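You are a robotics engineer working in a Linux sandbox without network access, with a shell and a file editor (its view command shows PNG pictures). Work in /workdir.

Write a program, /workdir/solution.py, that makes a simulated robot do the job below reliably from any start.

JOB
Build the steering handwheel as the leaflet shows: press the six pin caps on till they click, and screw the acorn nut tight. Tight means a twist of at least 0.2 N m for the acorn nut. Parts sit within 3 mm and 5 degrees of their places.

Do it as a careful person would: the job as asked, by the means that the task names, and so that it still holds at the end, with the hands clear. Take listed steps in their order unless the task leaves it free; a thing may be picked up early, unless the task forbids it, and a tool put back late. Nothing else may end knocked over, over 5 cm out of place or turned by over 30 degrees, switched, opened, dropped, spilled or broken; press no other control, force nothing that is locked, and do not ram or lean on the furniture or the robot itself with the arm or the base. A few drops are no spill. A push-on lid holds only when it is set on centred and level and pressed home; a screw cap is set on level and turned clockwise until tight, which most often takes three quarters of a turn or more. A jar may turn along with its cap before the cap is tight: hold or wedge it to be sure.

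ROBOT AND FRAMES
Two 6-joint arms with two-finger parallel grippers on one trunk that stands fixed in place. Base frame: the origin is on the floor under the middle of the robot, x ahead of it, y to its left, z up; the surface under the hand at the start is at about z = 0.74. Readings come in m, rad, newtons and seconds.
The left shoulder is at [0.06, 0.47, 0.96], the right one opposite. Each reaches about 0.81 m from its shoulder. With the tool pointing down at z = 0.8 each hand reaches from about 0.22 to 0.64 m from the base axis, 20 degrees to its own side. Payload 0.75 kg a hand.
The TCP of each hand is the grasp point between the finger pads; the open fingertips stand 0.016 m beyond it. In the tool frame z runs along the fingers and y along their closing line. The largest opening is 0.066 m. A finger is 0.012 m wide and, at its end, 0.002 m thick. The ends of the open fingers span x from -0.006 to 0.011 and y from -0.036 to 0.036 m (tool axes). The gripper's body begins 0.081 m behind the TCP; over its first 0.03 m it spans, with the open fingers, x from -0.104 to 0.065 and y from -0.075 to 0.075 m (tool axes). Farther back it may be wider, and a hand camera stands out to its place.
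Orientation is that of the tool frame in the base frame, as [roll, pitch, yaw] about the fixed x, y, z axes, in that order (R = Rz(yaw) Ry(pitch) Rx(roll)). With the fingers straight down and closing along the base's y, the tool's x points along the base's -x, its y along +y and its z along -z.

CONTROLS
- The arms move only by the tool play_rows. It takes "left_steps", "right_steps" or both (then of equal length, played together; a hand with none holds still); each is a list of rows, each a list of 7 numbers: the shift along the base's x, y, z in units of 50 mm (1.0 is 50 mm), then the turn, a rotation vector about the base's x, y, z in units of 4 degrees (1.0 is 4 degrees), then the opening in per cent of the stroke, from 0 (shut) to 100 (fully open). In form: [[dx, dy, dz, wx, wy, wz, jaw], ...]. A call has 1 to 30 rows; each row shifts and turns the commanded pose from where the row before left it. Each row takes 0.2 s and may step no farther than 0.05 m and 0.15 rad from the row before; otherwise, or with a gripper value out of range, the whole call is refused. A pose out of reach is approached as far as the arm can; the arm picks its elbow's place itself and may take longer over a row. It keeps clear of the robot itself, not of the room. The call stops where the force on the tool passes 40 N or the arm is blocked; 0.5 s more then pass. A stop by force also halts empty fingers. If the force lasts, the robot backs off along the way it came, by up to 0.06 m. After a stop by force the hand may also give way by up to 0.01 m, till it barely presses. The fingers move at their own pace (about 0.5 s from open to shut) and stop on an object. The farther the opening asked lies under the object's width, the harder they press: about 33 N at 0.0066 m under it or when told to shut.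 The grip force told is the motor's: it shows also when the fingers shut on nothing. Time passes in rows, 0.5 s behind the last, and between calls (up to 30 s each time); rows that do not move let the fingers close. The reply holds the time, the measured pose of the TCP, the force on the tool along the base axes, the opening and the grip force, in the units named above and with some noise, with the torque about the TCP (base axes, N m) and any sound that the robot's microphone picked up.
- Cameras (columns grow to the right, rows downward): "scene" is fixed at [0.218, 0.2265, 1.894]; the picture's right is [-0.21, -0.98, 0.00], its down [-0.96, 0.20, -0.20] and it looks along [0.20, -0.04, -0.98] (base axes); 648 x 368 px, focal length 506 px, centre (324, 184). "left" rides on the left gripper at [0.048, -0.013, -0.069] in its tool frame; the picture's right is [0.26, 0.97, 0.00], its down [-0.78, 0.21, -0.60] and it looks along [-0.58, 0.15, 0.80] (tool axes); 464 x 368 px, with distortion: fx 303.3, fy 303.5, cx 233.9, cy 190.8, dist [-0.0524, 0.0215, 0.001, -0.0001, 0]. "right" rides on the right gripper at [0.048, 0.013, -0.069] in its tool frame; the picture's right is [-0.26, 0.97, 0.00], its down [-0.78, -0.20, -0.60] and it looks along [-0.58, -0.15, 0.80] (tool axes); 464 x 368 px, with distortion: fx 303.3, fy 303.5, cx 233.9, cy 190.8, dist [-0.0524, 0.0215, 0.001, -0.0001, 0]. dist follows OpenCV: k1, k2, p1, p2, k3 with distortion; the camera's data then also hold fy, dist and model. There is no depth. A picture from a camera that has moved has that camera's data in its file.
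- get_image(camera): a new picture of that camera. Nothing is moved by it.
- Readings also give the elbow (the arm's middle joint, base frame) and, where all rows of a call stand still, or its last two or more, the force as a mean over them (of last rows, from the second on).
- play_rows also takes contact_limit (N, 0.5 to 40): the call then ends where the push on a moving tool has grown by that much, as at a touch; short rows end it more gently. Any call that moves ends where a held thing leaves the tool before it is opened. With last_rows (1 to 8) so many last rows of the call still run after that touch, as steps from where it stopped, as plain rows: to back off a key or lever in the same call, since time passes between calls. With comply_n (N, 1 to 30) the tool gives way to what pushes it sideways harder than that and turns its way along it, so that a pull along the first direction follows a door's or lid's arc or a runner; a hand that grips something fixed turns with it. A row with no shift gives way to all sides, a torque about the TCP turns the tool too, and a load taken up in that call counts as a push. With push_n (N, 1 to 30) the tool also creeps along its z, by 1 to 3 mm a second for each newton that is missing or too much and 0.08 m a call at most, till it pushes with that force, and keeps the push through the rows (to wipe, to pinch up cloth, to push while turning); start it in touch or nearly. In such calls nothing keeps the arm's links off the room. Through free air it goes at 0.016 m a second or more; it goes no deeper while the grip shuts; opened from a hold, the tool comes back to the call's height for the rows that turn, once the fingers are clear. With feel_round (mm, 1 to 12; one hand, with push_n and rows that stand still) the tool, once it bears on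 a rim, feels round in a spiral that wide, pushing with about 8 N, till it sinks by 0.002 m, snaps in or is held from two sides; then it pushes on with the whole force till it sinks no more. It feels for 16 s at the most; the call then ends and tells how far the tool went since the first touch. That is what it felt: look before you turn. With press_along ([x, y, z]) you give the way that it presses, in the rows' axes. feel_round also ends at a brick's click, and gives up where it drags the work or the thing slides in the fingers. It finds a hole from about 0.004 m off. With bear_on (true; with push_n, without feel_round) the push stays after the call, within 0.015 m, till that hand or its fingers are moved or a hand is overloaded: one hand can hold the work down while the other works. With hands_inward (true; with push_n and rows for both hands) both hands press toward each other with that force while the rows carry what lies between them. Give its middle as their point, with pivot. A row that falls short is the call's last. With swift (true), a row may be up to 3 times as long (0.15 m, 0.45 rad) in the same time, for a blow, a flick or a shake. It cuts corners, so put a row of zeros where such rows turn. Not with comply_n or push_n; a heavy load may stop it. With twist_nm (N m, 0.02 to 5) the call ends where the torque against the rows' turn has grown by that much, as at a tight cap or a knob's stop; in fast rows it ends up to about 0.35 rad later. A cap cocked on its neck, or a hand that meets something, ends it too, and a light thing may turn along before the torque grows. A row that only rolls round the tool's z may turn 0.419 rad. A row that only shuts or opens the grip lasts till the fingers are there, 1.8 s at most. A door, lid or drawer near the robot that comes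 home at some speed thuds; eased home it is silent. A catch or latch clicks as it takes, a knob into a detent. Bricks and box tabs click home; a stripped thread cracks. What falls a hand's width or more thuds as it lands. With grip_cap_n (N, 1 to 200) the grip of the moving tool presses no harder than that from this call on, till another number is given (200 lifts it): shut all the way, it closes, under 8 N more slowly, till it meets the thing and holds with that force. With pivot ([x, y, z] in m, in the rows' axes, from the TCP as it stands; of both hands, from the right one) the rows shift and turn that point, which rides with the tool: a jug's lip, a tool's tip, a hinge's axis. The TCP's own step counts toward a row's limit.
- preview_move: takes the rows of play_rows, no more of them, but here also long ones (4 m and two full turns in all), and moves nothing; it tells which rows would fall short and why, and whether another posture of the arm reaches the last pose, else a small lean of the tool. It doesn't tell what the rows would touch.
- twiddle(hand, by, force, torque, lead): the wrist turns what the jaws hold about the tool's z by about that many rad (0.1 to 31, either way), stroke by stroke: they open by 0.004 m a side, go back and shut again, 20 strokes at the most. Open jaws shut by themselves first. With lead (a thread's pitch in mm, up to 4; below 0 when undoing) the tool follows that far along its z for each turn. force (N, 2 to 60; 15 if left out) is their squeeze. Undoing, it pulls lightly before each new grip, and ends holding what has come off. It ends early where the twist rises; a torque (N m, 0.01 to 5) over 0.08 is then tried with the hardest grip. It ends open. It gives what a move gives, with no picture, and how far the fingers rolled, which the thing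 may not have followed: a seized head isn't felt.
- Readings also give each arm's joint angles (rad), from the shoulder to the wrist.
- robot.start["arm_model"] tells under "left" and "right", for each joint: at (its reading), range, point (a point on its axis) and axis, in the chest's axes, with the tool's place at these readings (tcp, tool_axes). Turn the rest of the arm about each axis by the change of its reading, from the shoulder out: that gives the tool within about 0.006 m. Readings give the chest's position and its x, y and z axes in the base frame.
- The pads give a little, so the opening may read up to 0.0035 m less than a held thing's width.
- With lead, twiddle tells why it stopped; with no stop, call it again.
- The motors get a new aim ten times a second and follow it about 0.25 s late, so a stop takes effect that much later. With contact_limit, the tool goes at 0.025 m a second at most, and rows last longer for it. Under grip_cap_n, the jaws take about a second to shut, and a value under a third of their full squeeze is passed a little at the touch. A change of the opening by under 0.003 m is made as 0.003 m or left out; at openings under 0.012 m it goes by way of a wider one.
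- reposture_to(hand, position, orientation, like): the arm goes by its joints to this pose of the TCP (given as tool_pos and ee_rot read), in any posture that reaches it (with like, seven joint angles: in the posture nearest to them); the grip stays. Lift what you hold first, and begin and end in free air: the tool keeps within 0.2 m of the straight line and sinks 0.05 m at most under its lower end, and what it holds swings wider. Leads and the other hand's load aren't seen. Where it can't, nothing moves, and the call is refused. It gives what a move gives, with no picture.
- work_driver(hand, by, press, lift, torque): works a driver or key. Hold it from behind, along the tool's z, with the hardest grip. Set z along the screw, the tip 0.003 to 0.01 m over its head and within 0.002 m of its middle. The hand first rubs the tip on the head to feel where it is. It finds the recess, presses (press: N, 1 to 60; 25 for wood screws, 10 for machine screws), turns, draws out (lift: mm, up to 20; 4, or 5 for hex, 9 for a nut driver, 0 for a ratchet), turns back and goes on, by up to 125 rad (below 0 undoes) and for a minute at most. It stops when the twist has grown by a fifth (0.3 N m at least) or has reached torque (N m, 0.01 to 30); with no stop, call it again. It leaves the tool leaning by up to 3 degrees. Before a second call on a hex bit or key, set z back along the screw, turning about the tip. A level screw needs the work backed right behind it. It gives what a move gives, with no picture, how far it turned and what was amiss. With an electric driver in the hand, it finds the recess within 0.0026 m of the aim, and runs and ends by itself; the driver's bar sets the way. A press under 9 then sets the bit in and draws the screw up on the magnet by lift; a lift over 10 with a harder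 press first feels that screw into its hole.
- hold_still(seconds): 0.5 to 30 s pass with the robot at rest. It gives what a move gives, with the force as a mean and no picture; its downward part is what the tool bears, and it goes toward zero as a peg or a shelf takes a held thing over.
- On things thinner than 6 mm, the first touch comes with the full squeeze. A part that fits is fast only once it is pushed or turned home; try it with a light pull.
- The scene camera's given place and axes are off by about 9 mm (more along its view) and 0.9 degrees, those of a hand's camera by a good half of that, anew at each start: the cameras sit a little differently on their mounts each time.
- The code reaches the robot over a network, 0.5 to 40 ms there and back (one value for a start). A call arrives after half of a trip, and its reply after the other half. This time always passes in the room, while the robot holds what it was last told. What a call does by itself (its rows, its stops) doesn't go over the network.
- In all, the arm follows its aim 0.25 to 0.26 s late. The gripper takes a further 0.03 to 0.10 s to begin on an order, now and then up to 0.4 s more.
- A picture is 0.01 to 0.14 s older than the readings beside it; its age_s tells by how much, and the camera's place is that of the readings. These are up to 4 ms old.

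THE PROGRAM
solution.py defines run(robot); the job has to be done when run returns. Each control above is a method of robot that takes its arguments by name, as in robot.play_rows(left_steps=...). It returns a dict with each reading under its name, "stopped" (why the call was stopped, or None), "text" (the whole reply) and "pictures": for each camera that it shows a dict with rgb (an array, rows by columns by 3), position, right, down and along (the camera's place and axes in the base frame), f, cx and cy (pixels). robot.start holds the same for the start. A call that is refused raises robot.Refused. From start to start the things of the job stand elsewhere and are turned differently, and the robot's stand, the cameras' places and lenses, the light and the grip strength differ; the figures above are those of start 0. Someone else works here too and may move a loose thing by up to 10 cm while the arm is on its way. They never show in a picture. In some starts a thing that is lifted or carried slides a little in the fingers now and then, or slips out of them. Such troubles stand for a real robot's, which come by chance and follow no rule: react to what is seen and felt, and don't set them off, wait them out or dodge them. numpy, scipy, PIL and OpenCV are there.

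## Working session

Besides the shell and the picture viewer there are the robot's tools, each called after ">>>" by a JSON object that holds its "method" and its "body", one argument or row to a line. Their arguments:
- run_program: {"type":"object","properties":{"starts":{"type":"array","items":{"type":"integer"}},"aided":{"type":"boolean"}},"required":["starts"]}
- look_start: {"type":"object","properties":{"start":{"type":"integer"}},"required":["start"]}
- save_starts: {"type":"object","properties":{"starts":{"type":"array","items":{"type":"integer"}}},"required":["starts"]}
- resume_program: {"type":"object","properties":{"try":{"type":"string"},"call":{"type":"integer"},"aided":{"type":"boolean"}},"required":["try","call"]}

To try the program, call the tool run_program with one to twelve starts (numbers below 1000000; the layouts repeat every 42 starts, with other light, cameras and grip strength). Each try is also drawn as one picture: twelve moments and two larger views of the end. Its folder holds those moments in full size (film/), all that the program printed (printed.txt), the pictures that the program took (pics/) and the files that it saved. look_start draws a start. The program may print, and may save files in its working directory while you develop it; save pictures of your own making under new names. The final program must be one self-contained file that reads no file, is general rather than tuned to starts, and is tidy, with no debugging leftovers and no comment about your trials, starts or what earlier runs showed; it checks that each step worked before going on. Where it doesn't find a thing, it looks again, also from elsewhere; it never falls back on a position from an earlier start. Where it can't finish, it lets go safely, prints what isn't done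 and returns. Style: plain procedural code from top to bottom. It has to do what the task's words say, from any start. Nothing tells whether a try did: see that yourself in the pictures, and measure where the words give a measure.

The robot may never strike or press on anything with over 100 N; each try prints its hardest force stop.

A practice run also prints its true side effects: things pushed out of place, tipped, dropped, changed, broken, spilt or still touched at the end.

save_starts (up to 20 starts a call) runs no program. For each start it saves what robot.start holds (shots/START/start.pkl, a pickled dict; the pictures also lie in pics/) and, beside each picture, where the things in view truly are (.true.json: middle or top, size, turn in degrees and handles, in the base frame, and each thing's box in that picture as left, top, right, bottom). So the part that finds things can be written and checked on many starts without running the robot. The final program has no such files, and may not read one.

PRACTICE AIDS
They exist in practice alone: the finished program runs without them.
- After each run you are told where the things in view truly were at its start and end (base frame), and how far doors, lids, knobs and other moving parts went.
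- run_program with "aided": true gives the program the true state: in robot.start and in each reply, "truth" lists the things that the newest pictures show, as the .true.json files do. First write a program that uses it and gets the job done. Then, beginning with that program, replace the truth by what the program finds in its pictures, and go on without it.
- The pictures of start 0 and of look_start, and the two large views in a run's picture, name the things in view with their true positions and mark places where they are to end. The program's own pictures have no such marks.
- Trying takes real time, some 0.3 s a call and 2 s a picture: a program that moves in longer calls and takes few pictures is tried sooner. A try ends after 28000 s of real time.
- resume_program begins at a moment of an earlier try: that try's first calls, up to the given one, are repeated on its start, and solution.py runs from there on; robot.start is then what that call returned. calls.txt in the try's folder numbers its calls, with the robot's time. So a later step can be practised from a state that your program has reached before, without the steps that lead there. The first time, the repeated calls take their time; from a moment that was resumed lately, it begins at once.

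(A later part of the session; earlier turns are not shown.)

```bash
cd /workdir; cat dev/src/00_head.py dev/src/10_geometry.py dev/src/20_arm.py
```

```text
"""Builds the steering handwheel: spokes, face ring, pin caps, hub plate and acorn nut.

The hand cameras find the parts by fitting their outlines. Views of the wheel frame also
calibrate the arms, whose readings are off by some degrees. Poses are 4 x 4 matrices,
lengths are in metres, and the state of the work is kept in the dict `job`.
"""
import itertools

import cv2
import numpy as np
from scipy.spatial.transform import Rotation

HANDS = ("left", "right")
TABLE = 0.74
DEG = np.pi / 180
SIXTH = np.pi / 3

# The parts. Heights count from a part's underside.
RIM_IN, RIM_OUT, RIM_TOP = 0.0923, 0.125, 0.0256
SLOT_HALF, SLOT_FLOOR = 0.0096, 0.008
PIN_CIRCLE, PIN_RADIUS, PIN_TOP = 0.1088, 0.003, 0.0432
HUB_RADIUS, BOSS_RADIUS, STUD_RADIUS, STUD_TOP = 0.04, 0.016, 0.005, 0.0535
RIB_HALF, RIB_TOP = 0.0046, 0.0064
SPOKE_SIDE, HOLE_RADIUS = 0.0177, 0.0036
SPOKE_FOOT, SPOKE_BLOCK, SPOKE_END = (-0.091, -0.0668), (-0.0195, 0.0195), 0.076
RING_HEIGHT, STRIPES = 0.008, ((0.0952, 0.0978), (0.1197, 0.1224))
REST_HEIGHT, REST_RADIUS = 0.014, 0.128
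PLATE_FLANGE, PLATE_HEIGHT, PLATE_HOLE = 0.004, 0.016, 0.0057
CAP_RADIUS, CAP_WALL, CAP_DOME, CAP_HEIGHT = 0.008, 0.0088, 0.0078, 0.0165
NUT_FLAT, NUT_WALL, NUT_DOME, NUT_HEIGHT = 0.013, 0.0142, 0.01235, 0.0265

# The robot.
JOINTS = [0, 1, 3, 4, 5, 6]
STROKE = 0.066
TIP = np.array([0.0036, 0.0, 0.015])
TOOL_LENGTH, WRIST_REACH, FULL_REACH, UPRIGHT_REACH = 0.2, 0.595, 0.604, 0.57
SLACK = np.array([0.1, 0.8, 0.1, 0.12, 0.1, 0.15]) * DEG
STIFFNESS = np.array([43.0, 265.0, 227.0, 10.0, 37.0, 10.0])

# The room: the tool stays beyond NEAREST, and swings round only this side of FRONT, for the
# leaflets' stands may begin at BACK and rise from there with STAND_SLOPE.
NEAREST, FRONT, BACK, STAND_SLOPE, STAND_HEIGHT = 0.22, 0.45, 0.565, 0.22, 0.29


# ---------------------------------------------------------------- geometry

def pose(rotation, position):
    matrix = np.eye(4)
    matrix[:3, :3], matrix[:3, 3] = rotation, position
    return matrix


def inverse(matrix):
    return pose(matrix[:3, :3].T, -matrix[:3, :3].T @ matrix[:3, 3])


def rotation(vector):
    return cv2.Rodrigues(np.array(vector, float))[0]


def rotation_vector(matrix):
    skew = (matrix - matrix.T)[[2, 0, 1], [1, 2, 0]] / 2
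    sine = np.linalg.norm(skew)
    return skew * np.arctan2(sine, (np.trace(matrix) - 1) / 2) / max(sine, 1e-15)


def nearest_rotation(columns):
    left, _, right = np.linalg.svd(np.array(columns, float).T)
    return left @ right


def twist(vector):
    """The pose made of a shift and a rotation vector."""
    return pose(rotation(vector[3:]), vector[:3])


def untwist(matrix):
    return np.r_[matrix[:3, 3], rotation_vector(matrix[:3, :3])]


def level(x=0.0, y=0.0, z=0.0, yaw=0.0):
    return twist([x, y, z, 0, 0, yaw])


def yaw_of(matrix):
    return np.arctan2(matrix[1, 0], matrix[0, 0])


def wrapped(angle, period=2 * np.pi):
    return (angle + period / 2) % period - period / 2


def heading(angle):
    return np.array([np.cos(angle), np.sin(angle)])


def bearing(vector):
    return np.arctan2(vector[1], vector[0])


def placed(matrix, points):
    return points @ matrix[:3, :3].T + matrix[:3, 3]


def gap(goal, start):
    """The shift and turn, in the base's axes, that lead from one pose to another."""
    return np.r_[goal[:3, 3] - start[:3, 3], rotation_vector(goal[:3, :3] @ start[:3, :3].T)]


def displaced(matrix, step):
    return pose(rotation(step[3:]) @ matrix[:3, :3], matrix[:3, 3] + step[:3])


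def raised(matrix, height):
    return level(z=height) @ matrix


def pointing(tip, yaw, lean=0.0):
    """The tool pose with the fingertips at tip and the camera looking toward yaw.

    With lean, the wrist lies back from the tips and the fingers slant toward yaw.
    """
    axes = rotation([0, 0, yaw]) @ rotation([0, -lean, 0]) @ np.diag([-1.0, 1.0, -1.0])
    return pose(axes, np.array(tip) - axes @ TIP)


# ---------------------------------------------------------------- arms

def new_arm(start, hand):
    """The model and state of an arm. Its true joint angles are its readings plus "bias"."""
    model, chest = start["arm_model"][hand], np.array(start["chest position"])
    axes = np.array(model["axis"])[JOINTS]
    points = np.array(model["point"])[JOINTS] + chest
    home = pose(nearest_rotation(model["tool_axes"]), np.array(model["tcp"]) + chest)
    angles = np.array(model["at"])[JOINTS]
    given = inverse(home) @ camera_pose(start["pictures"][hand])
    return {"axes": axes / np.linalg.norm(axes, axis=1)[:, None], "points": points,
            "home": home, "home_angles": angles, "limits": np.array(model["range"])[JOINTS],
            "shoulder": points[1], "angles": angles, "bias": np.zeros(6),
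            "given_mount": given, "mount": given, "pictures": 1,
            "command": home, "droop": np.zeros(6), "slack": np.zeros(6), "unloaded": np.inf,
            "jaw": STROKE, "width": STROKE, "held": None}


def forward(arm, angles):
    """The tool's pose at these joint angles, and its Jacobian."""
    chain, axes, points = np.eye(4), [], []
    for axis, point, turn in zip(arm["axes"], arm["points"], angles - arm["home_angles"]):
        axes.append(chain[:3, :3] @ axis)
        points.append(placed(chain, point))
        turned = rotation(axis * turn)
        chain = chain @ pose(turned, point - turned @ point)
    tool = chain @ arm["home"]
    return tool, np.vstack([np.cross(axes, tool[:3, 3] - np.array(points)).T, np.array(axes).T])


def joint_angles(arm, goal, seed=None):
    """The joint angles, elbow up, that bring the tool to a pose, drawn back if it is too far."""
    beyond = max(0.0, 1 - FULL_REACH / stretch(arm, goal))
    goal = level(*beyond * (arm["shoulder"] - wrist_of(goal))) @ goal
    if seed is None:
        out = bearing(wrist_of(goal) - arm["shoulder"])
        side = np.sign(arm["axes"][0, 2])
        seed = np.array([side * out, 0.4, 1.2, 0.0, 1.4, side * wrapped(out - bearing(-goal[:2, 0]))])
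    angles, weights = seed.copy(), np.array([1, 1, 1, 0.2, 0.2, 0.2])
    for _ in range(30):
        tool, jacobian = forward(arm, angles)
        error, jacobian = gap(goal, tool) * weights, jacobian * weights[:, None]
        if np.linalg.norm(error) < 1e-5:
            break
        step = np.linalg.solve(jacobian.T @ jacobian + 1e-6 * np.eye(6), jacobian.T @ error)
        angles += step * min(1, 0.4 / np.abs(step).max())
        angles[2] = max(angles[2], 0.22)
    return angles


def wrist_of(tool):
    return tool[:3, 3] - TOOL_LENGTH * tool[:3, 2]


def stretch(arm, tool):
    return np.linalg.norm(wrist_of(tool) - arm["shoulder"])


def reaches(arm, tool):
    if not 0.16 < stretch(arm, tool) < WRIST_REACH:
        return False
    angles = joint_angles(arm, tool)
    read, margin = angles - arm["bias"], SLACK + np.array([4, 0.4, 4, 4, 4, 4]) * DEG
    in_range = (read > arm["limits"][:, 0] + margin) & (read < arm["limits"][:, 1] - margin)
    return in_range.all() and np.linalg.norm(gap(tool, forward(arm, angles)[0])) < 1e-3


def tool_pose(arm):
    """Where the tool truly is."""
    return forward(arm, arm["angles"] + arm["bias"])[0]


def take_readings(job, reply):
    job["reply"] = reply
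    job["heard"] += reply.get("heard") or ""
    for hand in HANDS:
        arm = job[hand]
        roll, pitch, yaw = reply[hand + "_ee_rot"]
        axes = rotation([0, 0, yaw]) @ rotation([0, pitch, 0]) @ rotation([roll, 0, 0])
        seed = np.array(reply[hand + "_joint angles"])[JOINTS]
        arm["angles"] = joint_angles(arm, pose(axes, reply[hand + "_tool_pos"]), seed)
        arm["width"] = reply[hand + "_width"]


def note_droop(arm):
    """Notes how far the command lies from where the tool has come to rest in free air."""
    droop, most = gap(arm["command"], forward(arm, arm["angles"] + SLACK * arm["slack"])[0]), [0.03] * 3 + [0.1] * 3
    arm["droop"] = np.clip(droop, np.negative(most), most)


def forget_command(arm):
    """After a stop, or a move of the robot's own, the command is taken to be where the tool is."""
    arm["command"], arm["droop"], arm["slack"] = forward(arm, arm["angles"])[0], np.zeros(6), np.zeros(6)


def play(job, hand, commands, pause=0, **options):
    """Sends commanded poses as rows, then still rows. Returns why it stopped, or None."""
    arm, steps = job[hand], []
    for command in commands:
        step = gap(command, arm["command"])
        count = int(max(np.linalg.norm(step[:3]) / 0.049, np.linalg.norm(step[3:]) / 0.147)) + 1
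        steps += [step / count] * count
        arm["command"] = command
    steps += [np.zeros(6)] * pause
    jaw = float(np.clip(100 * arm["jaw"] / STROKE, 0, 100))
    rows = [np.r_[step[:3] / 0.05, step[3:] / (4 * DEG), jaw].tolist() for step in steps]
    for first in range(0, len(rows), 30):
        reply = job["robot"].play_rows(**{hand + "_steps": rows[first:first + 30]}, **options)
        take_readings(job, reply)
        if reply["stopped"]:
            forget_command(arm)
            return reply["stopped"]
    return None


def move(job, hand, *goals, step=0.03, free=True):
    """Moves the tool straight to each true pose in turn, taking up the slack of the joints.

    A move that may touch something is not free.
    """
    arm = job[hand]
    angles, commands, arm["unloaded"] = arm["angles"], [], np.inf
    for goal in goals:
        first, last = angles, joint_angles(arm, goal) - arm["bias"]
        start, end = forward(arm, first)[0], forward(arm, last)[0]
        count = int(max(np.linalg.norm(gap(end, start)[:3]) / step, np.abs(last - first).max() / 0.12)) + 1
        for share in np.arange(1, count + 1) / count:
            between = first + share * (last - first)
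            target = pose(forward(arm, between)[0][:3, :3], start[:3, 3] + share * (end[:3, 3] - start[:3, 3]))
            following = joint_angles(arm, target, between)
            arm["slack"] = np.clip(arm["slack"] + (following - angles) / (0.04 * DEG), -1, 1)
            angles = following
            commands.append(displaced(forward(arm, angles + SLACK * arm["slack"])[0], arm["droop"]))
    stopped = play(job, hand, commands)
    if free and not stopped:
        note_droop(arm)
    return stopped


def push(job, hand, goal, *forces):
    """Commands the soft joints as far beyond a pose as they need to push down there with each force in turn."""
    arm = job[hand]
    angles = joint_angles(arm, goal, arm["angles"] + arm["bias"]) - arm["bias"]
    bend = -forward(arm, angles)[1][2] / STIFFNESS
    commands = [forward(arm, angles + SLACK * arm["slack"] + force * bend)[0] for force in forces]
    return play(job, hand, [displaced(command, arm["droop"]) for command in commands], pause=2)


def descend(job, hand, goal, stride=0.003, force=5.0):
    """Comes down to a pose step by step till it is there or meets a force. Returns how far short it stays.

    The joints' friction lets small errors be taken out only on the way. Steps that turn the tool
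    are less exact, so only a marked error of its yaw is corrected.
    """
    arm = job[hand]
    for _ in range(16):
        error = gap(goal, tool_pose(arm))
        if error[2] > -0.001:
            break
        drop, turn = min(-error[2], max(stride, -error[2] / 2)), error[5] * (abs(error[5]) > 0.3 * DEG)
        stopped = play(job, hand, [displaced(arm["command"], np.r_[0.7 * error[:2], -drop, 0, 0, turn])])
        load = job["reply"][hand + "_ft_force"][2]
        arm["unloaded"] = min(arm["unloaded"], load)
        if stopped or load > arm["unloaded"] + force:
            break
        if load < arm["unloaded"] + 3:
            note_droop(arm)
    return gap(tool_pose(arm), goal)[2]


def set_jaw(job, hand, opening, **options):
    job[hand]["jaw"] = opening
    play(job, hand, [], pause=3, **options)
    return job[hand]["width"]


def tip_of(tool):
    return placed(tool, TIP)


def travel(job, hand, goal, height=0.075):
    """Goes to a pose with the fingertips at least this high over the table and well short of the stands."""
    start = tool_pose(job[hand])
    way = np.linalg.norm(gap(goal, start) * [1, 1, 0, 0.1, 0.1, 0.1])
    if way < 0.02:
        return move(job, hand, goal)
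    up, over = (raised(tool, max(0.0, TABLE + height - tip_of(tool)[2])) for tool in (start, goal))
    drawn = [level(x=FRONT - tool[0, 3]) @ tool for tool in (up, over) if tool[0, 3] > FRONT and way > 0.08]
    legs = [[up]] * int(up[2, 3] > start[2, 3] + 0.004) + [drawn + [over]] + [[goal]] * int(over[2, 3] > goal[2, 3])
    for leg in legs:
        stopped = move(job, hand, *leg, step=0.035)
        if stopped:
            return stopped
    return None


def park(job, hand):
    """Takes a hand out of the other's way."""
    tip = job[hand]["shoulder"] * [1, 0.9, 0] + [0.24, 0, TABLE + 0.24]
    if np.linalg.norm(tip_of(tool_pose(job[hand])) - tip) > 0.04:
        travel(job, hand, pointing(tip, 0.0), 0.1)


def other(hand):
    return HANDS[1 - HANDS.index(hand)]
```

```bash
cd /workdir; cat dev/src/70_handling.py dev/src/80_fitting.py dev/src/90_run.py
```

```text
# ---------------------------------------------------------------- picking and placing

# A part's width across the fingers, and the fingertips' height over its underside.
GRIP_WIDTH = {"spoke": SPOKE_SIDE, "cap": 2 * CAP_RADIUS, "nut": 2 * NUT_FLAT, "plate": 2 * BOSS_RADIUS,
              "ring": RIM_OUT - RIM_IN, "frame": RIM_OUT - RIM_IN}
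GRIP_HEIGHT = {"spoke": 0.0085, "cap": 0.0015, "nut": 0.004, "plate": 0.007, "ring": -0.001, "frame": 0.012}
PLAY = 0.014


def grips(kind, steepest=48):
    """The ways to take a part: a cost, and the tool's pose in the part's frame before and after it shuts."""
    leans, rolls = (0, 10, 20, 30, 38, 44, 48), (0,)
    if kind in ("frame", "ring"):
        spots = [(PIN_CIRCLE * heading(angle), angle + side * np.pi / 2)
                 for angle in (np.arange(6) + 0.5) * SIXTH for side in (-1, 1)]
        leans = (0, 15, -15, 30, -30)
    elif kind == "spoke":
        spots = [(0.009 * heading(yaw), yaw) for yaw in (0, np.pi)]
        leans, rolls = (0, 10, -10, 20, -20, 30), (0, 10, -10, 20, -20)
    else:
        spots = [(np.zeros(2), yaw * DEG) for yaw in (range(30, 360, 60) if kind == "nut" else range(0, 360, 30))]
    ways = []
    for (spot, yaw), lean, roll in itertools.product(spots, leans, rolls):
        if abs(lean) <= steepest:
            slant = 0.004 * np.sin(lean * DEG)
            grip = pointing(np.r_[spot + slant * heading(yaw), GRIP_HEIGHT[kind] + abs(slant)], yaw, lean * DEG)
            approach = grip @ PADS @ twist([0, 0, 0, roll * DEG, 0, 0]) @ inverse(PADS)
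            ways.append((0.012 * abs(lean) + 0.03 * abs(roll), approach, grip))
    return ways


def righting_grips(kind):
    """The ways to take a fallen part: a cost, the tool's pose there, and its pose when the part is set down.

    Most ways tip the part by so much that it drops upright when it is let go.
    """
    if kind == "spoke":
        def rolled(yaw, roll):
            return level(-0.033, 0, SPOKE_SIDE / 2) @ twist([0, 0, 0, roll * DEG, 0, 0]) @ pointing([0, 0, -0.0035], yaw)
        return [(0.5, rolled(yaw, -20 * side), raised(rolled(yaw, 38 * side), 0.003))
                for yaw in (0, np.pi) for side in (-1, 1)]

    def leaning(point, yaw, lean):
        tool = pointing(np.zeros(3), yaw, lean * DEG)
        return level(*point - (tool @ PADS)[:3, 3]) @ tool
    wall = np.array([0, 0, 0.007 if kind == "cap" else 0.009])
    lying = placed(FALLEN[kind], wall)
    tipping = [(0.5, leaning(lying, yaw, first), leaning(wall + [0, 0, 0.002], yaw, second))
               for yaw, first, second in ((np.pi, 40, -28), (np.pi, 45, -18), (0, -30, 38), (0, -20, 44))]
    return tipping + [(2.5, leaning(lying, yaw, lean), leaning(lying, yaw, lean))
                      for yaw in (0, np.pi) for lean in (0, 20, -20, 40)]


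def best_transfer(job, hand, thing, goals, steepest=48):
    """The least awkward way for a hand to take a part and bring it to one of these costed poses."""
    kind = thing["kind"]
    others, opening = without(everything(job), thing), GRIP_WIDTH[kind] + PLAY
    if kind in ROUND and not thing["fallen"]:
        thing["pose"] = level(*thing["pose"][:3, 3], bearing(thing["pose"][:3, 3] - job[hand]["shoulder"]))
    best, goals = {"cost": np.inf}, sorted(goals, key=lambda goal: goal["cost"])
    ways = [(cost + awkwardness(job, hand, thing["pose"] @ approach, opening, others), approach, grip)
            for cost, approach, grip in (righting_grips(kind) if thing["fallen"] else grips(kind, steepest))]
    for cost, approach, grip in sorted(ways, key=lambda way: way[0]):
        for goal in goals:
            if cost + goal["cost"] > best["cost"] - 0.08 or cost == np.inf:
                break
            total = cost + goal["cost"] + 0.05 * abs(gap(goal["pose"], thing["pose"])[5])
            if total < best["cost"] - 0.08:
                total += awkwardness(job, hand, goal["pose"] @ grip, opening - 0.004, others)
            if total < best["cost"] - 0.08:
                best = {**goal, "cost": total, "hand": hand, "thing": thing, "from": thing["pose"],
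                        "approach": approach, "grip": grip}
    return best


def close_on(job, hand, thing, approach):
    """Comes down on a thing, following it with the camera, and shuts the fingers. Returns whether they hold it."""
    arm, width = job[hand], GRIP_WIDTH[thing["kind"]]
    park(job, other(hand))
    arm["jaw"] = STROKE
    travel(job, hand, thing["pose"] @ approach @ level(z=-0.065))
    for shift, turn, height in ((0.006, 8 * DEG, 0.028), (0.0015, 1.5 * DEG, None)):
        view = look(job, hand)
        lies = any(thing is part for part in loose(job))
        if not (track(job, view, thing, shift, turn) if lies else track_wheel(job, view, shift, turn / 2)):
            return False
        arm["jaw"] = width + PLAY
        if height and move(job, hand, raised(thing["pose"] @ approach, height)):
            return False
    move(job, hand, raised(thing["pose"] @ approach, 0.018), step=0.01)
    if descend(job, hand, thing["pose"] @ approach) > 0.003:
        return False
    return abs(set_jaw(job, hand, 0) - width) < 0.005


def let_go(job, hand, play=PLAY):
    """Opens the fingers a little and lifts them clear."""
    arm = job[hand]
    set_jaw(job, hand, min(arm["width"] + play, STROKE))
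    arm["held"] = None
    tool = tool_pose(arm)
    move(job, hand, tool @ level(z=-0.02), raised(tool, 0.035) @ level(z=-0.03), step=0.015)


def pick(job, way):
    """Picks a part up. If that fails, the part is off the list and has to be looked for again."""
    hand, thing, arm = way["hand"], way["thing"], job[way["hand"]]
    thing["pose"] = thing["origin"] = way["from"]
    gripped = close_on(job, hand, thing, way["approach"])
    job["things"], job["last seen"] = without(job["things"], thing), thing["pose"][:2, 3]
    if gripped:
        tool = tool_pose(arm)
        slip = untwist(inverse(tool @ PADS) @ thing["pose"] @ way["approach"] @ PADS) * [1, 0, 1, 0, 1, 0]
        arm["held"], arm["hold"] = thing, PADS @ twist(slip) @ inverse(way["grip"] @ PADS)
        move(job, hand, raised(tool, 0.03), step=0.01)
    if gripped and holding(job, hand):
        return True
    let_go(job, hand)
    return False


def holding(job, hand):
    return job[hand]["width"] > GRIP_WIDTH[job[hand]["held"]["kind"]] - 0.005


def carry(job, hand, goal):
    """Brings the held part to a pose in free air. Returns whether it is still in the hand."""
    travel(job, hand, goal @ inverse(job[hand]["hold"]), 0.08)
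    job["last seen"] = held_pose(job[hand])[:2, 3]
    return holding(job, hand)


def put_down(job, hand, goal):
    """Sets the held part down on the table or its rest, and takes it into the list if it is seen there."""
    arm, thing = job[hand], job[hand]["held"]
    if carry(job, hand, raised(goal, 0.025)):
        descend(job, hand, goal @ inverse(arm["hold"]), 0.004, 4.0)
    thing.update(pose=flattened(held_pose(arm), goal[2, 3]), seat=None)
    let_go(job, hand)
    set_jaw(job, hand, STROKE)
    if not thing["fallen"] and track(job, look(job, hand), thing, 0.003, 3 * DEG) or confirm(job, thing):
        job["things"].append(thing)


# ---------------------------------------------------------------- fitting the parts

# For each kind: the radius and height of its seat, the height at which it meets its pin, the
# height over the seat down to which the fingers take it, and by how much they may fall short of that.
SEATS = {"spoke": (PIN_CIRCLE, SLOT_FLOOR, PIN_TOP, 0.0105, 0.004),
         "ring": (0.0, RIM_TOP, PIN_TOP, 0.002, 0.005),
         "cap": (PIN_CIRCLE, RIM_TOP + RING_HEIGHT, PIN_TOP, 0.003, 0.0034),
         "plate": (0.0, RIM_TOP, STUD_TOP, 0.001, 0.005),
         "nut": (0.0, RIM_TOP + PLATE_HEIGHT, STUD_TOP, 0.007, 0.0034)}
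# The nut's pitch and way down the stud, and the torque for it: twice what counts as tight.
PITCH, THREAD, TIGHT = 0.0015, 0.0092, 0.4
# A held cap shines, and so seems this much nearer the camera's side of the hand than it is.
GLARE = 0.0009


def seat_of(kind, slot):
    return level(yaw=slot * SIXTH) @ level(SEATS[kind][0], 0, SEATS[kind][1])


def open_slots(job, kind, slots):
    taken = [thing["slot"] for thing in wheel_parts(job)[1:] if thing["kind"] == kind]
    return [slot for slot in slots if slot not in taken]


def present(job, hand, kind, slots):
    """Brings the wheel to its station, turned so that a hand reaches some of these seats upright."""
    frame, angles = job["frame"]["pose"], (np.arange(6) + 0.5 if kind == "ring" else np.array(slots)) * SIXTH
    radius, turns = PIN_CIRCLE if kind == "ring" else SEATS[kind][0], np.arange(-175, 176, 5) * DEG
    reach = distance_from(job, hand, job["stations"][0] + radius * heading(yaw_of(frame) + angles[:, None] + turns).T)
    enough = max(HANDY, reach.min() + 0.012)
    if distance_from(job, hand, frame[:2, 3] + radius * heading(yaw_of(frame) + angles).T).min() < enough:
        return shift_wheel(job, yaw_of(frame), 0.03)
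    score = np.clip((enough - reach) / 0.012, 0, 1).sum(1) - 2 * reach.min(1) - 0.15 * np.abs(turns)
    return shift_wheel(job, yaw_of(frame) + turns[score.argmax()], 0.012)


def plan_fitting(job, hand, thing, slots):
    kind = thing["kind"]
    turns = [0] if kind == "spoke" else range(0, 360, 60 if kind == "ring" else 30)
    seats = [(slot, seat_of(kind, slot) @ level(yaw=turn * DEG)) for slot in slots for turn in turns]
    goals = [{"slot": slot, "seat": seat, "pose": raised(job["frame"]["pose"] @ seat, SEATS[kind][3])}
             for slot, seat in seats]
    for goal in goals:
        goal["cost"] = 0.5 * distance_from(job, hand, goal["pose"][:3, 3])
    return best_transfer(job, hand, thing, goals, {"ring": 30, "nut": 0}.get(kind, 10))


def thread_on(job, hand, seat):
    """Lowers the held part onto its pin, trying anew where it lands on the tip. Returns whether it is on."""
    arm, kind = job[hand], job[hand]["held"]["kind"]
    _, floor, top, lowest, leeway = SEATS[kind]
    entry = top - floor

    def over(height):
        return raised(job["frame"]["pose"] @ seat, height) @ inverse(arm["hold"]) @ level(aside)

    if not carry(job, hand, raised(job["frame"]["pose"] @ seat, entry + 0.028)):
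        return False
    for aside in np.array([0, 0, 0.0007, -0.0007]) + GLARE * (kind == "cap"):
        for shift, clearance in ((0.003, 0.012), (0.001, 0.002)):
            view = look(job, hand)
            if not (track_held(job, view, hand, shift / 2, 8 * shift) and track_wheel(job, view, shift, 8 * shift)):
                return False
            if clearance > 0.005:
                move(job, hand, over(entry + 0.02), step=0.005)
            descend(job, hand, over(entry + clearance))
        if descend(job, hand, over(entry - 0.004), 0.002, 4.0) < 0.0022:
            descend(job, hand, over(lowest), 0.003, 5.0 if kind in ("cap", "nut") else 12.0)
        if gap(tool_pose(arm), over(lowest))[2] < leeway:
            return True
        move(job, hand, raised(tool_pose(arm), gap(over(entry + 0.028), tool_pose(arm))[2]), step=0.01)
    return False


def clicked(job):
    """Whether a cap was heard to snap on, and not to pop off again."""
    return job["heard"].rfind("snap") > job["heard"].rfind("pop")


def press_home(job, hand, cap, turn):
    """Presses on a cap with the fingertips, harder and harder. Returns whether it clicked."""
    arm = job[hand]
    touch = pointing(placed(cap["pose"], np.array([0, 0, CAP_HEIGHT])), bearing(-tool_pose(arm)[:2, 0]) + turn)
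    if awkwardness(job, hand, touch, 0.005, loose(job)) == np.inf:
        return False
    arm["jaw"] = 0.005
    travel(job, hand, raised(touch, 0.02))
    descend(job, hand, raised(touch, 0.001), 0.003, 3.0)
    touch = tool_pose(arm)
    for force in range(12, 49, 6):
        if clicked(job) or push(job, hand, touch, force - 3, force):
            break
    move(job, hand, raised(touch, 0.008), step=0.003, free=False)
    move(job, hand, raised(touch, 0.05))
    return clicked(job)


def tighten(job, hand):
    """Turns the held nut on in small steps, pressing so that the wheel stays put. Returns whether it is tight."""
    arm, tool, torque = job[hand], tool_pose(job[hand]), 0.0
    for turn in range(0, 25, 2):
        if torque < TIGHT:
            push(job, hand, tool @ level(yaw=turn * DEG), *((14,) if turn else (5, 10, 14)))
            torque = -np.dot(job["reply"][hand + "_torque"], forward(arm, arm["angles"])[0][:3, 2])
    push(job, hand, tool_pose(arm), 7, 0)
    return torque >= TIGHT


def screw_down(job, hand, nut):
    """Screws the nut, held on its stud, down with a fresh grip now and then. Returns whether it is tight."""
    arm, grip, height, down = job[hand], pointing([0, 0, 0.003], np.pi / 6), THREAD, False
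    first = yaw_of(inverse(job["frame"]["pose"]) @ tool_pose(arm) @ inverse(grip))
    for _ in range(12):
        if down:
            down, tight = False, tighten(job, hand)
        else:
            reply = job["robot"].twiddle(hand=hand, by=3 * np.pi, force=20, torque=0.06, lead=1000 * PITCH)
            take_readings(job, reply)
            forget_command(arm)
            height = max(0.0, height - PITCH * reply["fingers rolled"] / (2 * np.pi))
            down, tight = "twist" in (reply["stopped"] or "") or height == 0, False
        yaw = yaw_of(inverse(job["frame"]["pose"]) @ tool_pose(arm) @ inverse(grip))
        nut["seat"] = level(z=SEATS["nut"][1] + height, yaw=first + wrapped(yaw - first, SIXTH))
        let_go(job, hand)
        wheel_parts(job)
        if tight or not close_on(job, hand, nut, grip):
            return tight
    return False


def seat_error(job, view, thing):
    """How far a part is seen to lie off its seat, in the seat's axes; None if it is not seen there."""
    if not view or not track_wheel(job, view, 0.002, 1 * DEG):
        return None
    seat = thing["pose"]
    spin = {"spoke": 1, "ring": 0.3, "nut": 20}.get(thing["kind"], 0)
    spread = (0.001, 0.001, 0.004, 1.5 * DEG, 1.5 * DEG, spin * DEG)
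    found = fit(view, [thing], spread, neighbours(job, [thing]))
    return untwist(inverse(seat) @ found["pose"]) if merit_of(found) > 0.6 else None


def on_seat(job, hand, thing):
    """Whether a part is seen on its seat, from where the hand is or else from other sides."""
    set_jaw(job, hand, STROKE)
    for side in (None, 0, 90, -90):
        view = look(job, hand) if side is None else look_at(job, hand, thing["pose"][:3, 3], 0.2, side)
        error = seat_error(job, view, thing)
        if error is not None and (np.abs(error[:5]) < (0.002, 0.002, 0.004, 3 * DEG, 3 * DEG)).all():
            return True
    return False


def fit_part(job, kind, slots):
    """Tries to fit a part to one of these seats."""
    if not make_room(job):
        return False
    pairs = [(hand, thing) for hand in fitters(job, kind) for thing in loose(job, kind) if not thing["fallen"]]
    if not pairs:
        return False
    hand, thing = min(pairs, key=lambda pair: distance_from(job, pair[0], pair[1]["pose"][:3, 3]))
    if not present(job, hand, kind, slots):
        return False
    arm, way = job[hand], plan_fitting(job, hand, thing, slots)
    if way["cost"] == np.inf or not pick(job, way):
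        return False
    job["heard"] = ""
    if not thread_on(job, hand, way["seat"]):
        if holding(job, hand):
            put_down(job, hand, thing["origin"])
        else:
            let_go(job, hand)
        find_wheel(job)
        return False
    thing.update(seat=way["seat"], slot=way["slot"], fast=True)
    job["things"].append(thing)
    if kind == "nut":
        thing["seat"], arm["held"] = raised(way["seat"], THREAD), None
        thing["fast"] = screw_down(job, hand, thing)
    else:
        let_go(job, hand, 0.01)
    for turn in (0, 90, -45, 0) if kind == "cap" else (0,):
        if not on_seat(job, hand, thing):
            job["things"] = without(job["things"], thing)
            return False
        if kind == "cap":
            thing["fast"] = clicked(job) or press_home(job, hand, thing, turn * DEG)
        if thing["fast"]:
            break
    return thing["fast"]


# ---------------------------------------------------------------- the job

STEPS = (("spoke", (0, 2, 4)), ("spoke", (1, 3, 5)), ("ring", (0,)), ("cap", range(6)), ("plate", (0,)), ("nut", (0,)))


def new_job(robot):
    job = {"robot": robot, "frame": {"kind": "frame"}, "things": [], "last seen": None, "heard": "",
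           "sightings": [], "places": [], "back": np.full(len(ACROSS), BACK),
           **{hand: new_arm(robot.start, hand) for hand in HANDS}}
    take_readings(job, robot.start)
    return job


def prepare(job):
    """Finds everything and sets the frame where it can be worked on. Returns what went wrong, or None."""
    if not calibrate_arms(job, 5):
        return "the wheel frame was not found"
    if not survey(job):
        return "not found: " + ", ".join(missing(job))
    choose_stations(job)
    for _ in range(4):
        if make_room(job) and shift_wheel(job, yaw_of(job["frame"]["pose"]), 0.012) and calibrate_arms(job, 3):
            return None
        find_wheel(job)
    return "the frame could not be set in a free place"


def build(job):
    """Takes the leaflet's steps in their order. Returns what went wrong, or None."""
    for kind, slots in STEPS:
        if kind != "spoke":
            del job["stations"][:-1]
        for _ in range(len(slots) + 6):
            if open_slots(job, kind, slots):
                fit_part(job, kind, open_slots(job, kind, slots))
        if open_slots(job, kind, slots):
            return f"a {kind} could not be fitted"
    slack = [thing["kind"] for thing in job["things"] if not thing["fast"]]
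    return "not fast: " + ", ".join(slack) if slack else None


def run(robot):
    job = new_job(robot)
    try:
        trouble = prepare(job) or build(job)
    except robot.Refused as refusal:
        trouble = f"the robot refused a move ({refusal})"
    for hand in HANDS:
        forget_command(job[hand])
        if job[hand]["held"]:
            put_down(job, hand, job[hand]["held"]["origin"])
        park(job, hand)
    print("The handwheel is built." if trouble is None else "The handwheel is not finished: " + trouble)
```

```bash
cd /workdir; cat dev/src/57_tracking.py dev/src/60_survey.py dev/src/75_wheel.py
```

```text
# ---------------------------------------------------------------- keeping track of things
# job["things"] lists the parts that lie loose or have a seat on the wheel; a held part is with its arm.

ROUND = ("cap", "plate")
# The share of its outline that has to match for a part to be followed, and to be taken as newly found.
FOLLOWED = {"spoke": 0.7, "ring": 0.68, "cap": 0.68, "plate": 0.62, "nut": 0.5}
FOUND = {"spoke": 0.74, "ring": 0.7, "cap": 0.75, "plate": 0.68, "nut": 0.63}
PADS = level(*TIP - [0, 0, 0.004])


def without(things, *left_out):
    return [thing for thing in things if not any(thing is member for member in left_out)]


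def loose(job, kind=None):
    return [thing for thing in job["things"] if thing["seat"] is None and kind in (None, thing["kind"])]


def wheel_parts(job):
    """The frame and all that has been fitted to it."""
    fitted = without(job["things"], *loose(job))
    for thing in fitted:
        thing["pose"] = job["frame"]["pose"] @ thing["seat"]
    return [job["frame"]] + fitted


def everything(job):
    return wheel_parts(job) + loose(job)


def neighbours(job, group):
    """The other things that may hide a group from a camera."""
    near = [thing for thing in everything(job) if np.linalg.norm(gap(thing["pose"], group[0]["pose"])[:2]) < 0.27]
    return without(near + [job[hand]["held"] for hand in HANDS if job[hand]["held"]], *group)


def flattened(matrix, height):
    return level(*matrix[:2, 3], height, yaw_of(matrix))


def merit_of(found):
    return found["share"] * min(1.0, found["matched"] / 25)


def shows_hole(view, spoke):
    points = placed(inverse(view["pose"]) @ spoke, np.array([(x, 0, SPOKE_SIDE) for x in (0, -0.01, 0.01)]))
    hole, *wood = sample(view["image"], project(view, points)[None])[0]
    return min(np.linalg.norm(hole - colour) / (np.linalg.norm(colour) + 1) for colour in wood) > 0.25


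def fit_lying(job, view, thing, shift, turn):
    """Fits a part that lies on the table or its rest, within a shift and turn of where it is expected."""
    kind = thing["kind"]
    turn = 0 if kind in ROUND and not thing["fallen"] else min(turn, 3 * DEG) if kind == "spoke" else turn
    found = fit(view, [thing], (shift, shift, 0.001, 0.2 * DEG, 0.2 * DEG, turn), neighbours(job, [thing]))
    wrong_side = kind == "spoke" and shows_hole(view, found["pose"]) == thing["fallen"]
    return flattened(found["pose"], thing["pose"][2, 3]), merit_of(found) * (0.68 if wrong_side else 1)


def postures(thing):
    """A part at its place in each way that it may lie after a fall."""
    kind, turns = thing["kind"], [0] if thing["kind"] == "spoke" else np.arange(12) * 30 * DEG
    return [{**thing, "fallen": False}] + [{**thing, "fallen": True, "pose": thing["pose"] @ level(yaw=turn)}
                                           for turn in turns if kind in FALLEN]


def track(job, view, thing, shift, turn):
    """Follows a lying part. Returns whether it is still about there."""
    found, merit = fit_lying(job, view, thing, shift, turn)
    if merit > FOLLOWED[thing["kind"]]:
        thing["pose"] = found
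    return merit > FOLLOWED[thing["kind"]]


def fit_wheel(job, view, shift, turn):
    group = wheel_parts(job)
    found = fit(view, group, (shift, shift, 0.0007, 0.1 * DEG, 0.1 * DEG, turn), neighbours(job, group))
    return flattened(found["pose"], found["pose"][2, 3]), found["share"] * min(1.0, found["matched"] / 45)


def track_wheel(job, view, shift, turn):
    """Follows the wheel. Returns whether it is still about there."""
    frame, last = job["frame"], job["frame"]["pose"]
    frame["pose"], merit = fit_wheel(job, view, shift, turn)
    if merit < 0.76:
        again = fit_wheel(job, view, 0.005, 2.5 * DEG)
        frame["pose"], merit = again if again[1] > merit + 0.05 else (frame["pose"], merit)
    if merit < 0.6:
        frame["pose"] = last
    wheel_parts(job)
    return merit >= 0.6


def find_wheel(job):
    """Looks for the wheel where it was and round about. Returns whether it was found."""
    frame, last = job["frame"], flattened(job["frame"]["pose"], TABLE)
    hand = nearer_hand(job, last[:3, 3])
    for hand, side in ((hand, 0), (other(hand), 0), (hand, 45), (hand, -45)):
        park(job, other(hand))
        view, fits = look_at(job, hand, last[:3, 3], 0.32, side), []
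        spotted = spot_frame(view) if view else None
        turned_round = [] if spotted is None else [spotted @ level(yaw=k * SIXTH) for k in range(6)]
        for frame["pose"] in [last] + turned_round if view else []:
            found, merit = fit_wheel(job, view, 0.005, 2.5 * DEG)
            fits.append((merit - 0.01 * abs(wrapped(yaw_of(found) - yaw_of(last))), found))
        merit, frame["pose"] = max(fits + [(0.7, last)], key=lambda option: option[0])
        if merit > 0.7:
            return True
    return False


def held_pose(arm):
    return tool_pose(arm) @ arm["hold"]


def track_held(job, view, hand, shift, turn):
    """Follows the part in a hand, which may have slid along the pads or swung between them."""
    arm = job[hand]
    thing, tool = arm["held"], view["tool"] if view["hand"] == hand else tool_pose(arm)
    thing["pose"], pads = tool @ arm["hold"], tool @ PADS
    edges = placed_edges(inverse(pads) @ thing["pose"], visible_edges(view, [thing]))
    found = fit_edges(view, pads, edges, np.array([shift, 0.0004, shift, 0.3 * DEG, turn, 0.3 * DEG]))
    if found["share"] > 0.56:
        thing["pose"] = found["pose"] @ inverse(pads) @ thing["pose"]
        arm["hold"] = inverse(tool) @ thing["pose"]
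    return found["share"] > 0.56


# ---------------------------------------------------------------- finding the parts

COUNTS = {"ring": 1, "plate": 1, "spoke": 6, "cap": 6, "nut": 1}
AROUND = np.vstack([np.eye(3), -np.eye(3)])
BENCH = grid((0.1, -0.9), (0.8, 0.9), 0.004)


def bar(turn, along, across):
    """The cells of two strips, on both sides of a line with this direction."""
    offsets = CELL * np.moveaxis(np.mgrid[-52:53, -52:53], 0, -1)
    length, width = np.abs(offsets @ heading(turn)), np.abs(offsets @ heading(turn + np.pi / 2))
    return np.float32((length >= along[0]) & (length <= along[1]) & (width >= across[0]) & (width <= across[1]))


def ring_guesses(view, cells):
    for cell in peaks(rim_score(*from_above(view, cells, REST_HEIGHT + RING_HEIGHT)), cells, 0.45, 0.15):
        yield level(*cells[cell], TABLE + REST_HEIGHT)


def spoke_guesses(view, cells):
    planes, shown = from_above(view, cells, SPOKE_SIDE / 2)
    turns = np.arange(0, 180, 6) * DEG
    scores = np.nan_to_num([mean_over(planes[..., 0], shown, bar(turn, (0, 0.08), (0, 0.007)), 0.7)
                            - mean_over(planes[..., 0], shown, bar(turn, (0, 0.08), (0.014, 0.02)), 0.4) / 2
                            - np.nan_to_num(mean_over(planes[..., 0], shown, bar(turn, (0.09, 0.1), (0, 0.007)), 0.2),
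                                            nan=0.5) / 2 for turn in turns])
    for cell in peaks(scores.max(0), cells, 0.6, 0.028):
        for turn in turns[scores[(slice(None), *cell)].argmax()] + np.array([0, np.pi]):
            yield level(*cells[cell], TABLE, turn) @ level(-(SPOKE_FOOT[0] + SPOKE_END) / 2)


def blob_guesses(view, cells, kind):
    _, radius, height = BOUNDS[kind]
    planes, shown = from_above(view, cells, PLATE_FLANGE if kind == "plate" else height / 2)
    core, around = band(0, radius - 0.001), band(radius + 0.006, radius + 0.012)
    coloured, brassy, light = np.moveaxis(planes, -1, 0)
    if kind == "nut":
        speckle = np.abs(light - cv2.GaussianBlur(light, (0, 0), 2))
        score = (mean_over(speckle, shown, core, 0.9) / (mean_over(speckle, shown, around) + 0.015) / 4
                 - 2 * mean_over(coloured, shown, core, 0.9))
    else:
        score = mean_over(coloured + brassy, shown, core, 0.7) / 2 - 0.7 * mean_over(coloured, shown, around)
    for cell in peaks(score, cells, 0.3, 2.5 * radius):
        yield level(*cells[cell], TABLE)


def overlaps(thing, things):
    """Whether one of these things is where a part is thought to lie. A small one may lie inside the wheel."""
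    if thing["kind"] in ("cap", "nut"):
        return within(things, placed(thing["pose"], [0, 0, 0.005] + 0.004 * AROUND)).any()
    return any(apart(footprint(thing), footprint(old)) < -0.006 for old in things)


def spot_parts(job, view, kind):
    """What a view shows that may be a part of this kind and is not known yet."""
    cells, spotted = patch(view), []
    guesses = (ring_guesses(view, cells) if kind == "ring" else spoke_guesses(view, cells) if kind == "spoke"
               else blob_guesses(view, cells, kind))
    for guess in guesses:
        thing = {"kind": kind, "pose": guess, "seat": None, "fallen": False}
        if guess[0, 3] < job["places"][0][0, 3] + 0.3 and not overlaps(thing, everything(job)):
            options = postures(thing) if job["last seen"] is not None else [thing]
            for option in options:
                option["pose"], option["merit"] = fit_lying(job, view, option, 0.004, 20 * DEG)
            best = max(options, key=lambda option: option["merit"])
            spotted += [best] * int(best["merit"] > 0.52)
    return spotted


def confirm(job, thing):
    """Whether close looks show a part about where it is thought to be; they also tell how it lies."""
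    kind, hand = thing["kind"], nearer_hand(job, thing["pose"][:3, 3])
    options = [{**option, "merits": []} for option in postures(thing)]
    park(job, other(hand))
    for side in (0, 90, -90):
        view = look_at(job, hand, thing["pose"][:3, 3], 0.28 if kind == "ring" else 0.18, side)
        if not view:
            return False
        for option in options:
            option["pose"], merit = fit_lying(job, view, option, 0.006 if side == 0 else 0.0015, 20 * DEG)
            option["merits"] += [merit]
        options.sort(key=lambda option: -sum(option["merits"]))
        best, merits = options[0], options[0]["merits"]
        rival = max([sum(option["merits"]) for option in options if option["fallen"] != best["fallen"]], default=0)
        if max(merits) < 0.47:
            return False
        if max(merits) > FOUND[kind] and (sum(merits) > rival + 0.12 or side < 0):
            thing.update(pose=best["pose"], fallen=best["fallen"])
            return True
    return False


def missing(job):
    return [kind for kind, count in COUNTS.items() if sum(thing["kind"] == kind for thing in job["things"]) < count]


def scan(job, spots):
    """Looks at these spots of the table and takes the missing parts that show there into the list."""
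    views = []
    for hand in HANDS:
        for spot in [spot for spot in spots if nearer_hand(job, spot) == hand]:
            park(job, other(hand))
            views.append(look_at(job, hand, spot, 0.28))
    views = [view for view in views if view]
    for kind in missing(job):
        spotted = [thing for view in views for thing in spot_parts(job, view, kind)]
        for thing in spotted:
            thing["support"] = sum(max(0.0, twin["merit"] - 0.47) for twin in spotted
                                   if np.linalg.norm(gap(twin["pose"], thing["pose"])[:2]) < 0.012)
        refuted = []
        for thing in sorted(spotted, key=lambda thing: -thing["support"] - 5 * thing["merit"]):
            if kind in missing(job) and not overlaps(thing, everything(job) + refuted):
                sure = thing["merit"] > 0.86 and thing["support"] > 0.75 and kind != "nut" and job["last seen"] is None
                (job["things"] if sure or confirm(job, thing) else refuted).append(thing)
    return views


def lookouts(job, offset):
    """Spots all over the near part of the table, in the order of a walk to and fro."""
    x, y = job["places"][0][:2, 3] + offset
    rows = [row for row in x + np.array([-0.3, -0.18, -0.06, 0.06]) if row > 0.24]
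    return [np.array([row, column]) for number, column in enumerate(y + np.arange(0.525, -0.53, -0.15))
            for row in rows[::1 - 2 * (number % 2)]]


def search(job, near):
    """Looks for missing parts, beginning near a point. Returns whether all are known."""
    spots = [np.array(near[:2])]
    for offset in ((0.06, 0.075), (0.0, 0.0)):
        spots += sorted(lookouts(job, offset), key=lambda spot: np.linalg.norm(spot - near[:2]))
    while missing(job) and spots:
        scan(job, spots[:3])
        del spots[:3]
    return not missing(job)


def measure_room(job, views):
    """Finds the table's near, right and left edges, and how far back it is clear of the stands."""
    votes = np.zeros(BENCH.shape[:2])
    for view in views:
        planes, shown = from_above(view, BENCH, 0.0)
        votes += shown * np.where((planes[..., 0] < 0.3) & (planes[..., 2] > -0.7), 1, -1)
    discs = np.vstack([footprint(thing) for thing in everything(job)])
    low, high = (discs[:, :2] - discs[:, 2:]).min(0), (discs[:, :2] + discs[:, 2:]).max(0)
    table = (votes > 0) | ((BENCH > low) & (BENCH < high)).all(2)
    rows, columns = (np.flatnonzero((axis > a) & (axis < b))
                     for axis, a, b in zip((BENCH[:, 0, 0], BENCH[0, :, 1]), low, high))
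    runs = (table[rows[0]::-1, columns].T, table[rows, columns[0]::-1], table[rows, columns[-1]:])
    widths = [0.004 * np.percentile(np.cumprod(run, axis=1).sum(1) - 1, 40) for run in runs]
    job["edges"] = low[0] - widths[0], low[1] - widths[1], high[1] + widths[2]
    for thing in everything(job):
        beside = 0.1 if thing["kind"] in ("spoke", "ring") else 0.03
        for x, y, radius in footprint(thing):
            aside = np.maximum(np.abs(ACROSS - y) - beside, 0)
            behind = x + 0.015 + np.sqrt(np.maximum(radius ** 2 - aside ** 2, 0))
            job["back"] = np.where(aside < radius, np.maximum(job["back"], behind), job["back"])


def survey(job):
    """Finds all parts and takes the measure of the table. Returns whether all were found."""
    views = scan(job, lookouts(job, (0.0, 0.0)))
    if not search(job, job["frame"]["pose"][:2, 3]):
        return False
    job["rest"] = np.r_[loose(job, "ring")[0]["pose"][:2, 3], REST_RADIUS][None]
    measure_room(job, views)
    return True


# ---------------------------------------------------------------- making room and turning the wheel

HANDLES = PIN_CIRCLE + SPOKE_END
HANDY = 0.555
SPOTS = grid((0.2, -0.85), (0.75, 0.85), 0.01)
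# How much trouble it is to find a part another spot, and the gap that it needs round it.
BULK = {"spoke": 0.25, "plate": 0.15, "nut": 0.06, "cap": 0.06, "ring": 0.0}
ELBOW_ROOM = {"spoke": 0.012, "plate": 0.008, "nut": 0.016, "cap": 0.016}


def discs_of(things):
    return np.vstack([np.zeros((0, 3))] + [footprint(thing) for thing in things])


def fitters(job, kind):
    """The hands that may fit a kind of part."""
    return HANDS if kind == "cap" else (job["ring hand"],) if kind == "ring" else (job["main hand"],)


def fitting_reach(job, kind, points):
    return np.min([distance_from(job, hand, points) for hand in fitters(job, kind)], axis=0)


def choose_stations(job):
    """Picks two spots where the wheel can turn: one beside the spokes, and one for when they are gone.

    At the second, one hand reaches the hub and the other the rim.
    """
    job["main hand"] = nearer_hand(job, discs_of(loose(job, "spoke")).mean(0))
    job["ring hand"] = nearer_hand(job, job["rest"][0])
    x, y = np.moveaxis(SPOTS, -1, 0)
    main, second = (distance_from(job, hand, SPOTS) for hand in (job["main hand"], other(job["main hand"])))
    behind = np.sqrt(np.maximum((HANDLES + 0.012) ** 2 - (ACROSS - y[0, :, None]) ** 2, 0))
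    last = np.where(behind > 0, job["back"] - behind, np.inf).min(1)
    faults = np.maximum([max(0.35, job["edges"][0] + 0.1) - x, x - last, main - 0.65,
                         np.abs(y - job["frame"]["pose"][1, 3]) - 0.22,
                         HANDLES + 0.02 - distance_to(job["rest"], SPOTS)], 0).sum(0)
    blockers = sum(BULK[thing["kind"]] * (distance_to(footprint(thing), SPOTS) < HANDLES + 0.016) for thing in loose(job))
    early = 100 * faults + 2 * main + 10 * np.maximum(main - 0.62, 0) + blockers
    late = 100 * (faults + np.maximum(main - HANDY + 0.015, 0)) + 2 * main + 10 * np.maximum(second - 0.62, 0)
    job["stations"] = [SPOTS[np.unravel_index(cost.argmin(), cost.shape)] for cost in (early, late)]


def wheel_room(job, count=1):
    """Discs over all that the wheel sweeps on its way to so many of its stations, and turning there."""
    stations = job["stations"][:count]
    radius = HANDLES if len(wheel_parts(job)) > 1 else RIM_OUT
    way = np.c_[np.linspace(job["frame"]["pose"][:2, 3], stations[0], 5), np.full(5, radius)]
    return np.vstack([way, np.c_[np.linspace(stations[0], stations[-1], 3), np.full(3, HANDLES)]]) + [0, 0, 0.016]


def blocking(job, thing):
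    return thing["kind"] != "ring" and apart(wheel_room(job), footprint(thing)) < 0


def remote(job, thing):
    """Whether a part, and every other loose one of its kind, is too far for the hands that may fit it."""
    reach = min(fitting_reach(job, thing["kind"], twin["pose"][:3, 3]) for twin in loose(job, thing["kind"]))
    return thing["kind"] != "ring" and reach > HANDY + 0.01


def free_spots(job, hand, thing):
    """Costed poses for a part that are out of the wheel's way and handy, or else nearer the hand that fits it."""
    kind, (near, right, left), (x, y) = thing["kind"], job["edges"], np.moveaxis(SPOTS, -1, 0)
    margin = np.min([x - near, y - right, left - y, np.interp(y, ACROSS, job["back"]) - 0.01 - x], axis=0)
    taken = np.vstack([discs_of(without(everything(job), thing)), job["rest"]])
    maps = np.float32(np.dstack([np.minimum(margin + 0.006, distance_to(taken, SPOTS))]
                                + [distance_to(wheel_room(job, count), SPOTS) for count in (1, 2)]))
    reach, own = fitting_reach(job, kind, SPOTS), distance_from(job, hand, SPOTS)
    relay = (reach < fitting_reach(job, kind, thing["pose"][:3, 3]) - 0.04) & (hand not in fitters(job, kind))
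    moved, goals = np.linalg.norm(SPOTS - thing["pose"][:2, 3], axis=2), []
    for yaw in np.arange(0, 360, 30) * DEG + (0 if kind == "spoke" else yaw_of(thing["pose"])):
        clear, aside, later = np.min([sample(maps, (SPOTS + disc[:2] - SPOTS[0, 0])[..., ::-1] / 0.01) - disc[2]
                                      for disc in footprint({**thing, "pose": level(yaw=yaw)})], axis=0).transpose(2, 0, 1)
        final = (aside > 0.007) & (reach < HANDY - 0.005)
        cost = (1.5 * ~final + 0.5 * (later < 0.007) * (kind != "spoke") + 4 * np.maximum(reach - 0.5, 0) + 0.3 * moved
                + 15 * np.maximum(ELBOW_ROOM[kind] + 0.012 - clear, 0) + 3 * np.maximum(own - 0.53, 0)
                + 3 * np.maximum(0.22 - own, 0))
        usable = (clear > ELBOW_ROOM[kind]) & (own < 0.7) & (final | relay)
        goals += [{"cost": cost[cell], "pose": level(*SPOTS[cell], TABLE, yaw)}
                  for cell in peaks(np.where(usable, 10 - cost, 0), SPOTS, 0, 0.035)]
    return goals


def relocate(job, thing):
    """Moves a part to a better spot. Returns False if there is no way to try it."""
    way = min((best_transfer(job, hand, thing, free_spots(job, hand, thing)) for hand in HANDS),
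              key=lambda way: way["cost"])
    if way["cost"] < np.inf and pick(job, way):
        put_down(job, way["hand"], way["pose"])
    return way["cost"] < np.inf


def best_stroke(job, change):
    """The hand and grip on the rim that get the wheel farthest toward a change of pose, and how far."""
    start, best = job["frame"]["pose"], (-np.inf, None, None, 0)
    for hand, (cost, _, grip) in itertools.product(HANDS, grips("frame")):
        share, roll = 0.0, None
        for further in np.linspace(0, 1, 13):
            tool = displaced(start, further * change) @ grip
            if stretch(job[hand], tool) > HANDY + 0.012 or not allowed(job, hand, tool):
                break
            before, roll = roll, joint_angles(job[hand], tool)[5]
            if before is not None and abs(roll - before) > 2:
                break
            share = further
        if share > 0 and 1.5 * share - cost > best[0]:
            score = 1.5 * share - cost - awkwardness(job, hand, start @ grip, GRIP_WIDTH["frame"] + PLAY, loose(job))
            best = max(best, (score, hand, grip, share), key=lambda stroke: stroke[0])
    return best[1:]


def drag_wheel(job, hand, change):
    """Slides and turns the wheel by its rim. The hand leads by as much as the arm and the grip give way."""
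    arm, start = job[hand], job["frame"]["pose"]
    grip, length = inverse(start) @ tool_pose(arm), np.linalg.norm(change * [1, 1, 0, 0, 0, PIN_CIRCLE])
    count, goals = int(length / 0.01) + 2, []
    for number in range(1, count + 1):
        wheel = displaced(start, change * number / count)
        inward = wheel[:2, 3] - (wheel @ grip)[:2, 3]
        turn = PIN_CIRCLE * change[5] + (inward[0] * change[1] - inward[1] * change[0]) / PIN_CIRCLE
        lead = np.r_[0.01 * change[:2], 0, 0, 0, 8 * DEG * turn] / length * min(1, number / 2)
        goals.append(displaced(wheel @ grip, lead))
    move(job, hand, *goals, free=False)
    move(job, hand, tool_pose(arm), free=False)
    job["frame"]["pose"] = displaced(start, change)


def shift_wheel(job, yaw, leeway):
    """Slides the wheel to its station and turns it to a yaw, stroke by stroke. Returns whether it got there."""
    frame = job["frame"]
    for ease in np.linspace(1, 3, 8):
        change = gap(level(*job["stations"][0], 0, yaw), frame["pose"]) * [1, 1, 0, 0, 0, 1]
        if np.hypot(*change[:2]) < ease * leeway and abs(change[5]) < ease * 8 * DEG:
            return True
        hand, grip, share = best_stroke(job, change)
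        if not hand:
            return False
        if close_on(job, hand, frame, grip):
            drag_wheel(job, hand, share * change)
        let_go(job, hand)
        set_jaw(job, hand, STROKE)
        if not track_wheel(job, look(job, hand), 0.008, 4 * DEG):
            find_wheel(job)
            if any(blocking(job, thing) for thing in loose(job)):
                return False
    return False


def make_room(job):
    """Finds missing parts, and moves those that are fallen, far off or in the wheel's way. Returns whether it is free."""
    for _ in range(30):
        if missing(job) and not search(job, job["last seen"]):
            return False
        strays = [thing for thing in loose(job) if thing["fallen"] or blocking(job, thing) or remote(job, thing)]
        strays.sort(key=lambda thing: (not blocking(job, thing), -BOUNDS[thing["kind"]][1] * (BULK[thing["kind"]] > 0.1)))
        if not any(relocate(job, thing) for thing in strays):
            break
    return not any(blocking(job, thing) for thing in loose(job))
```

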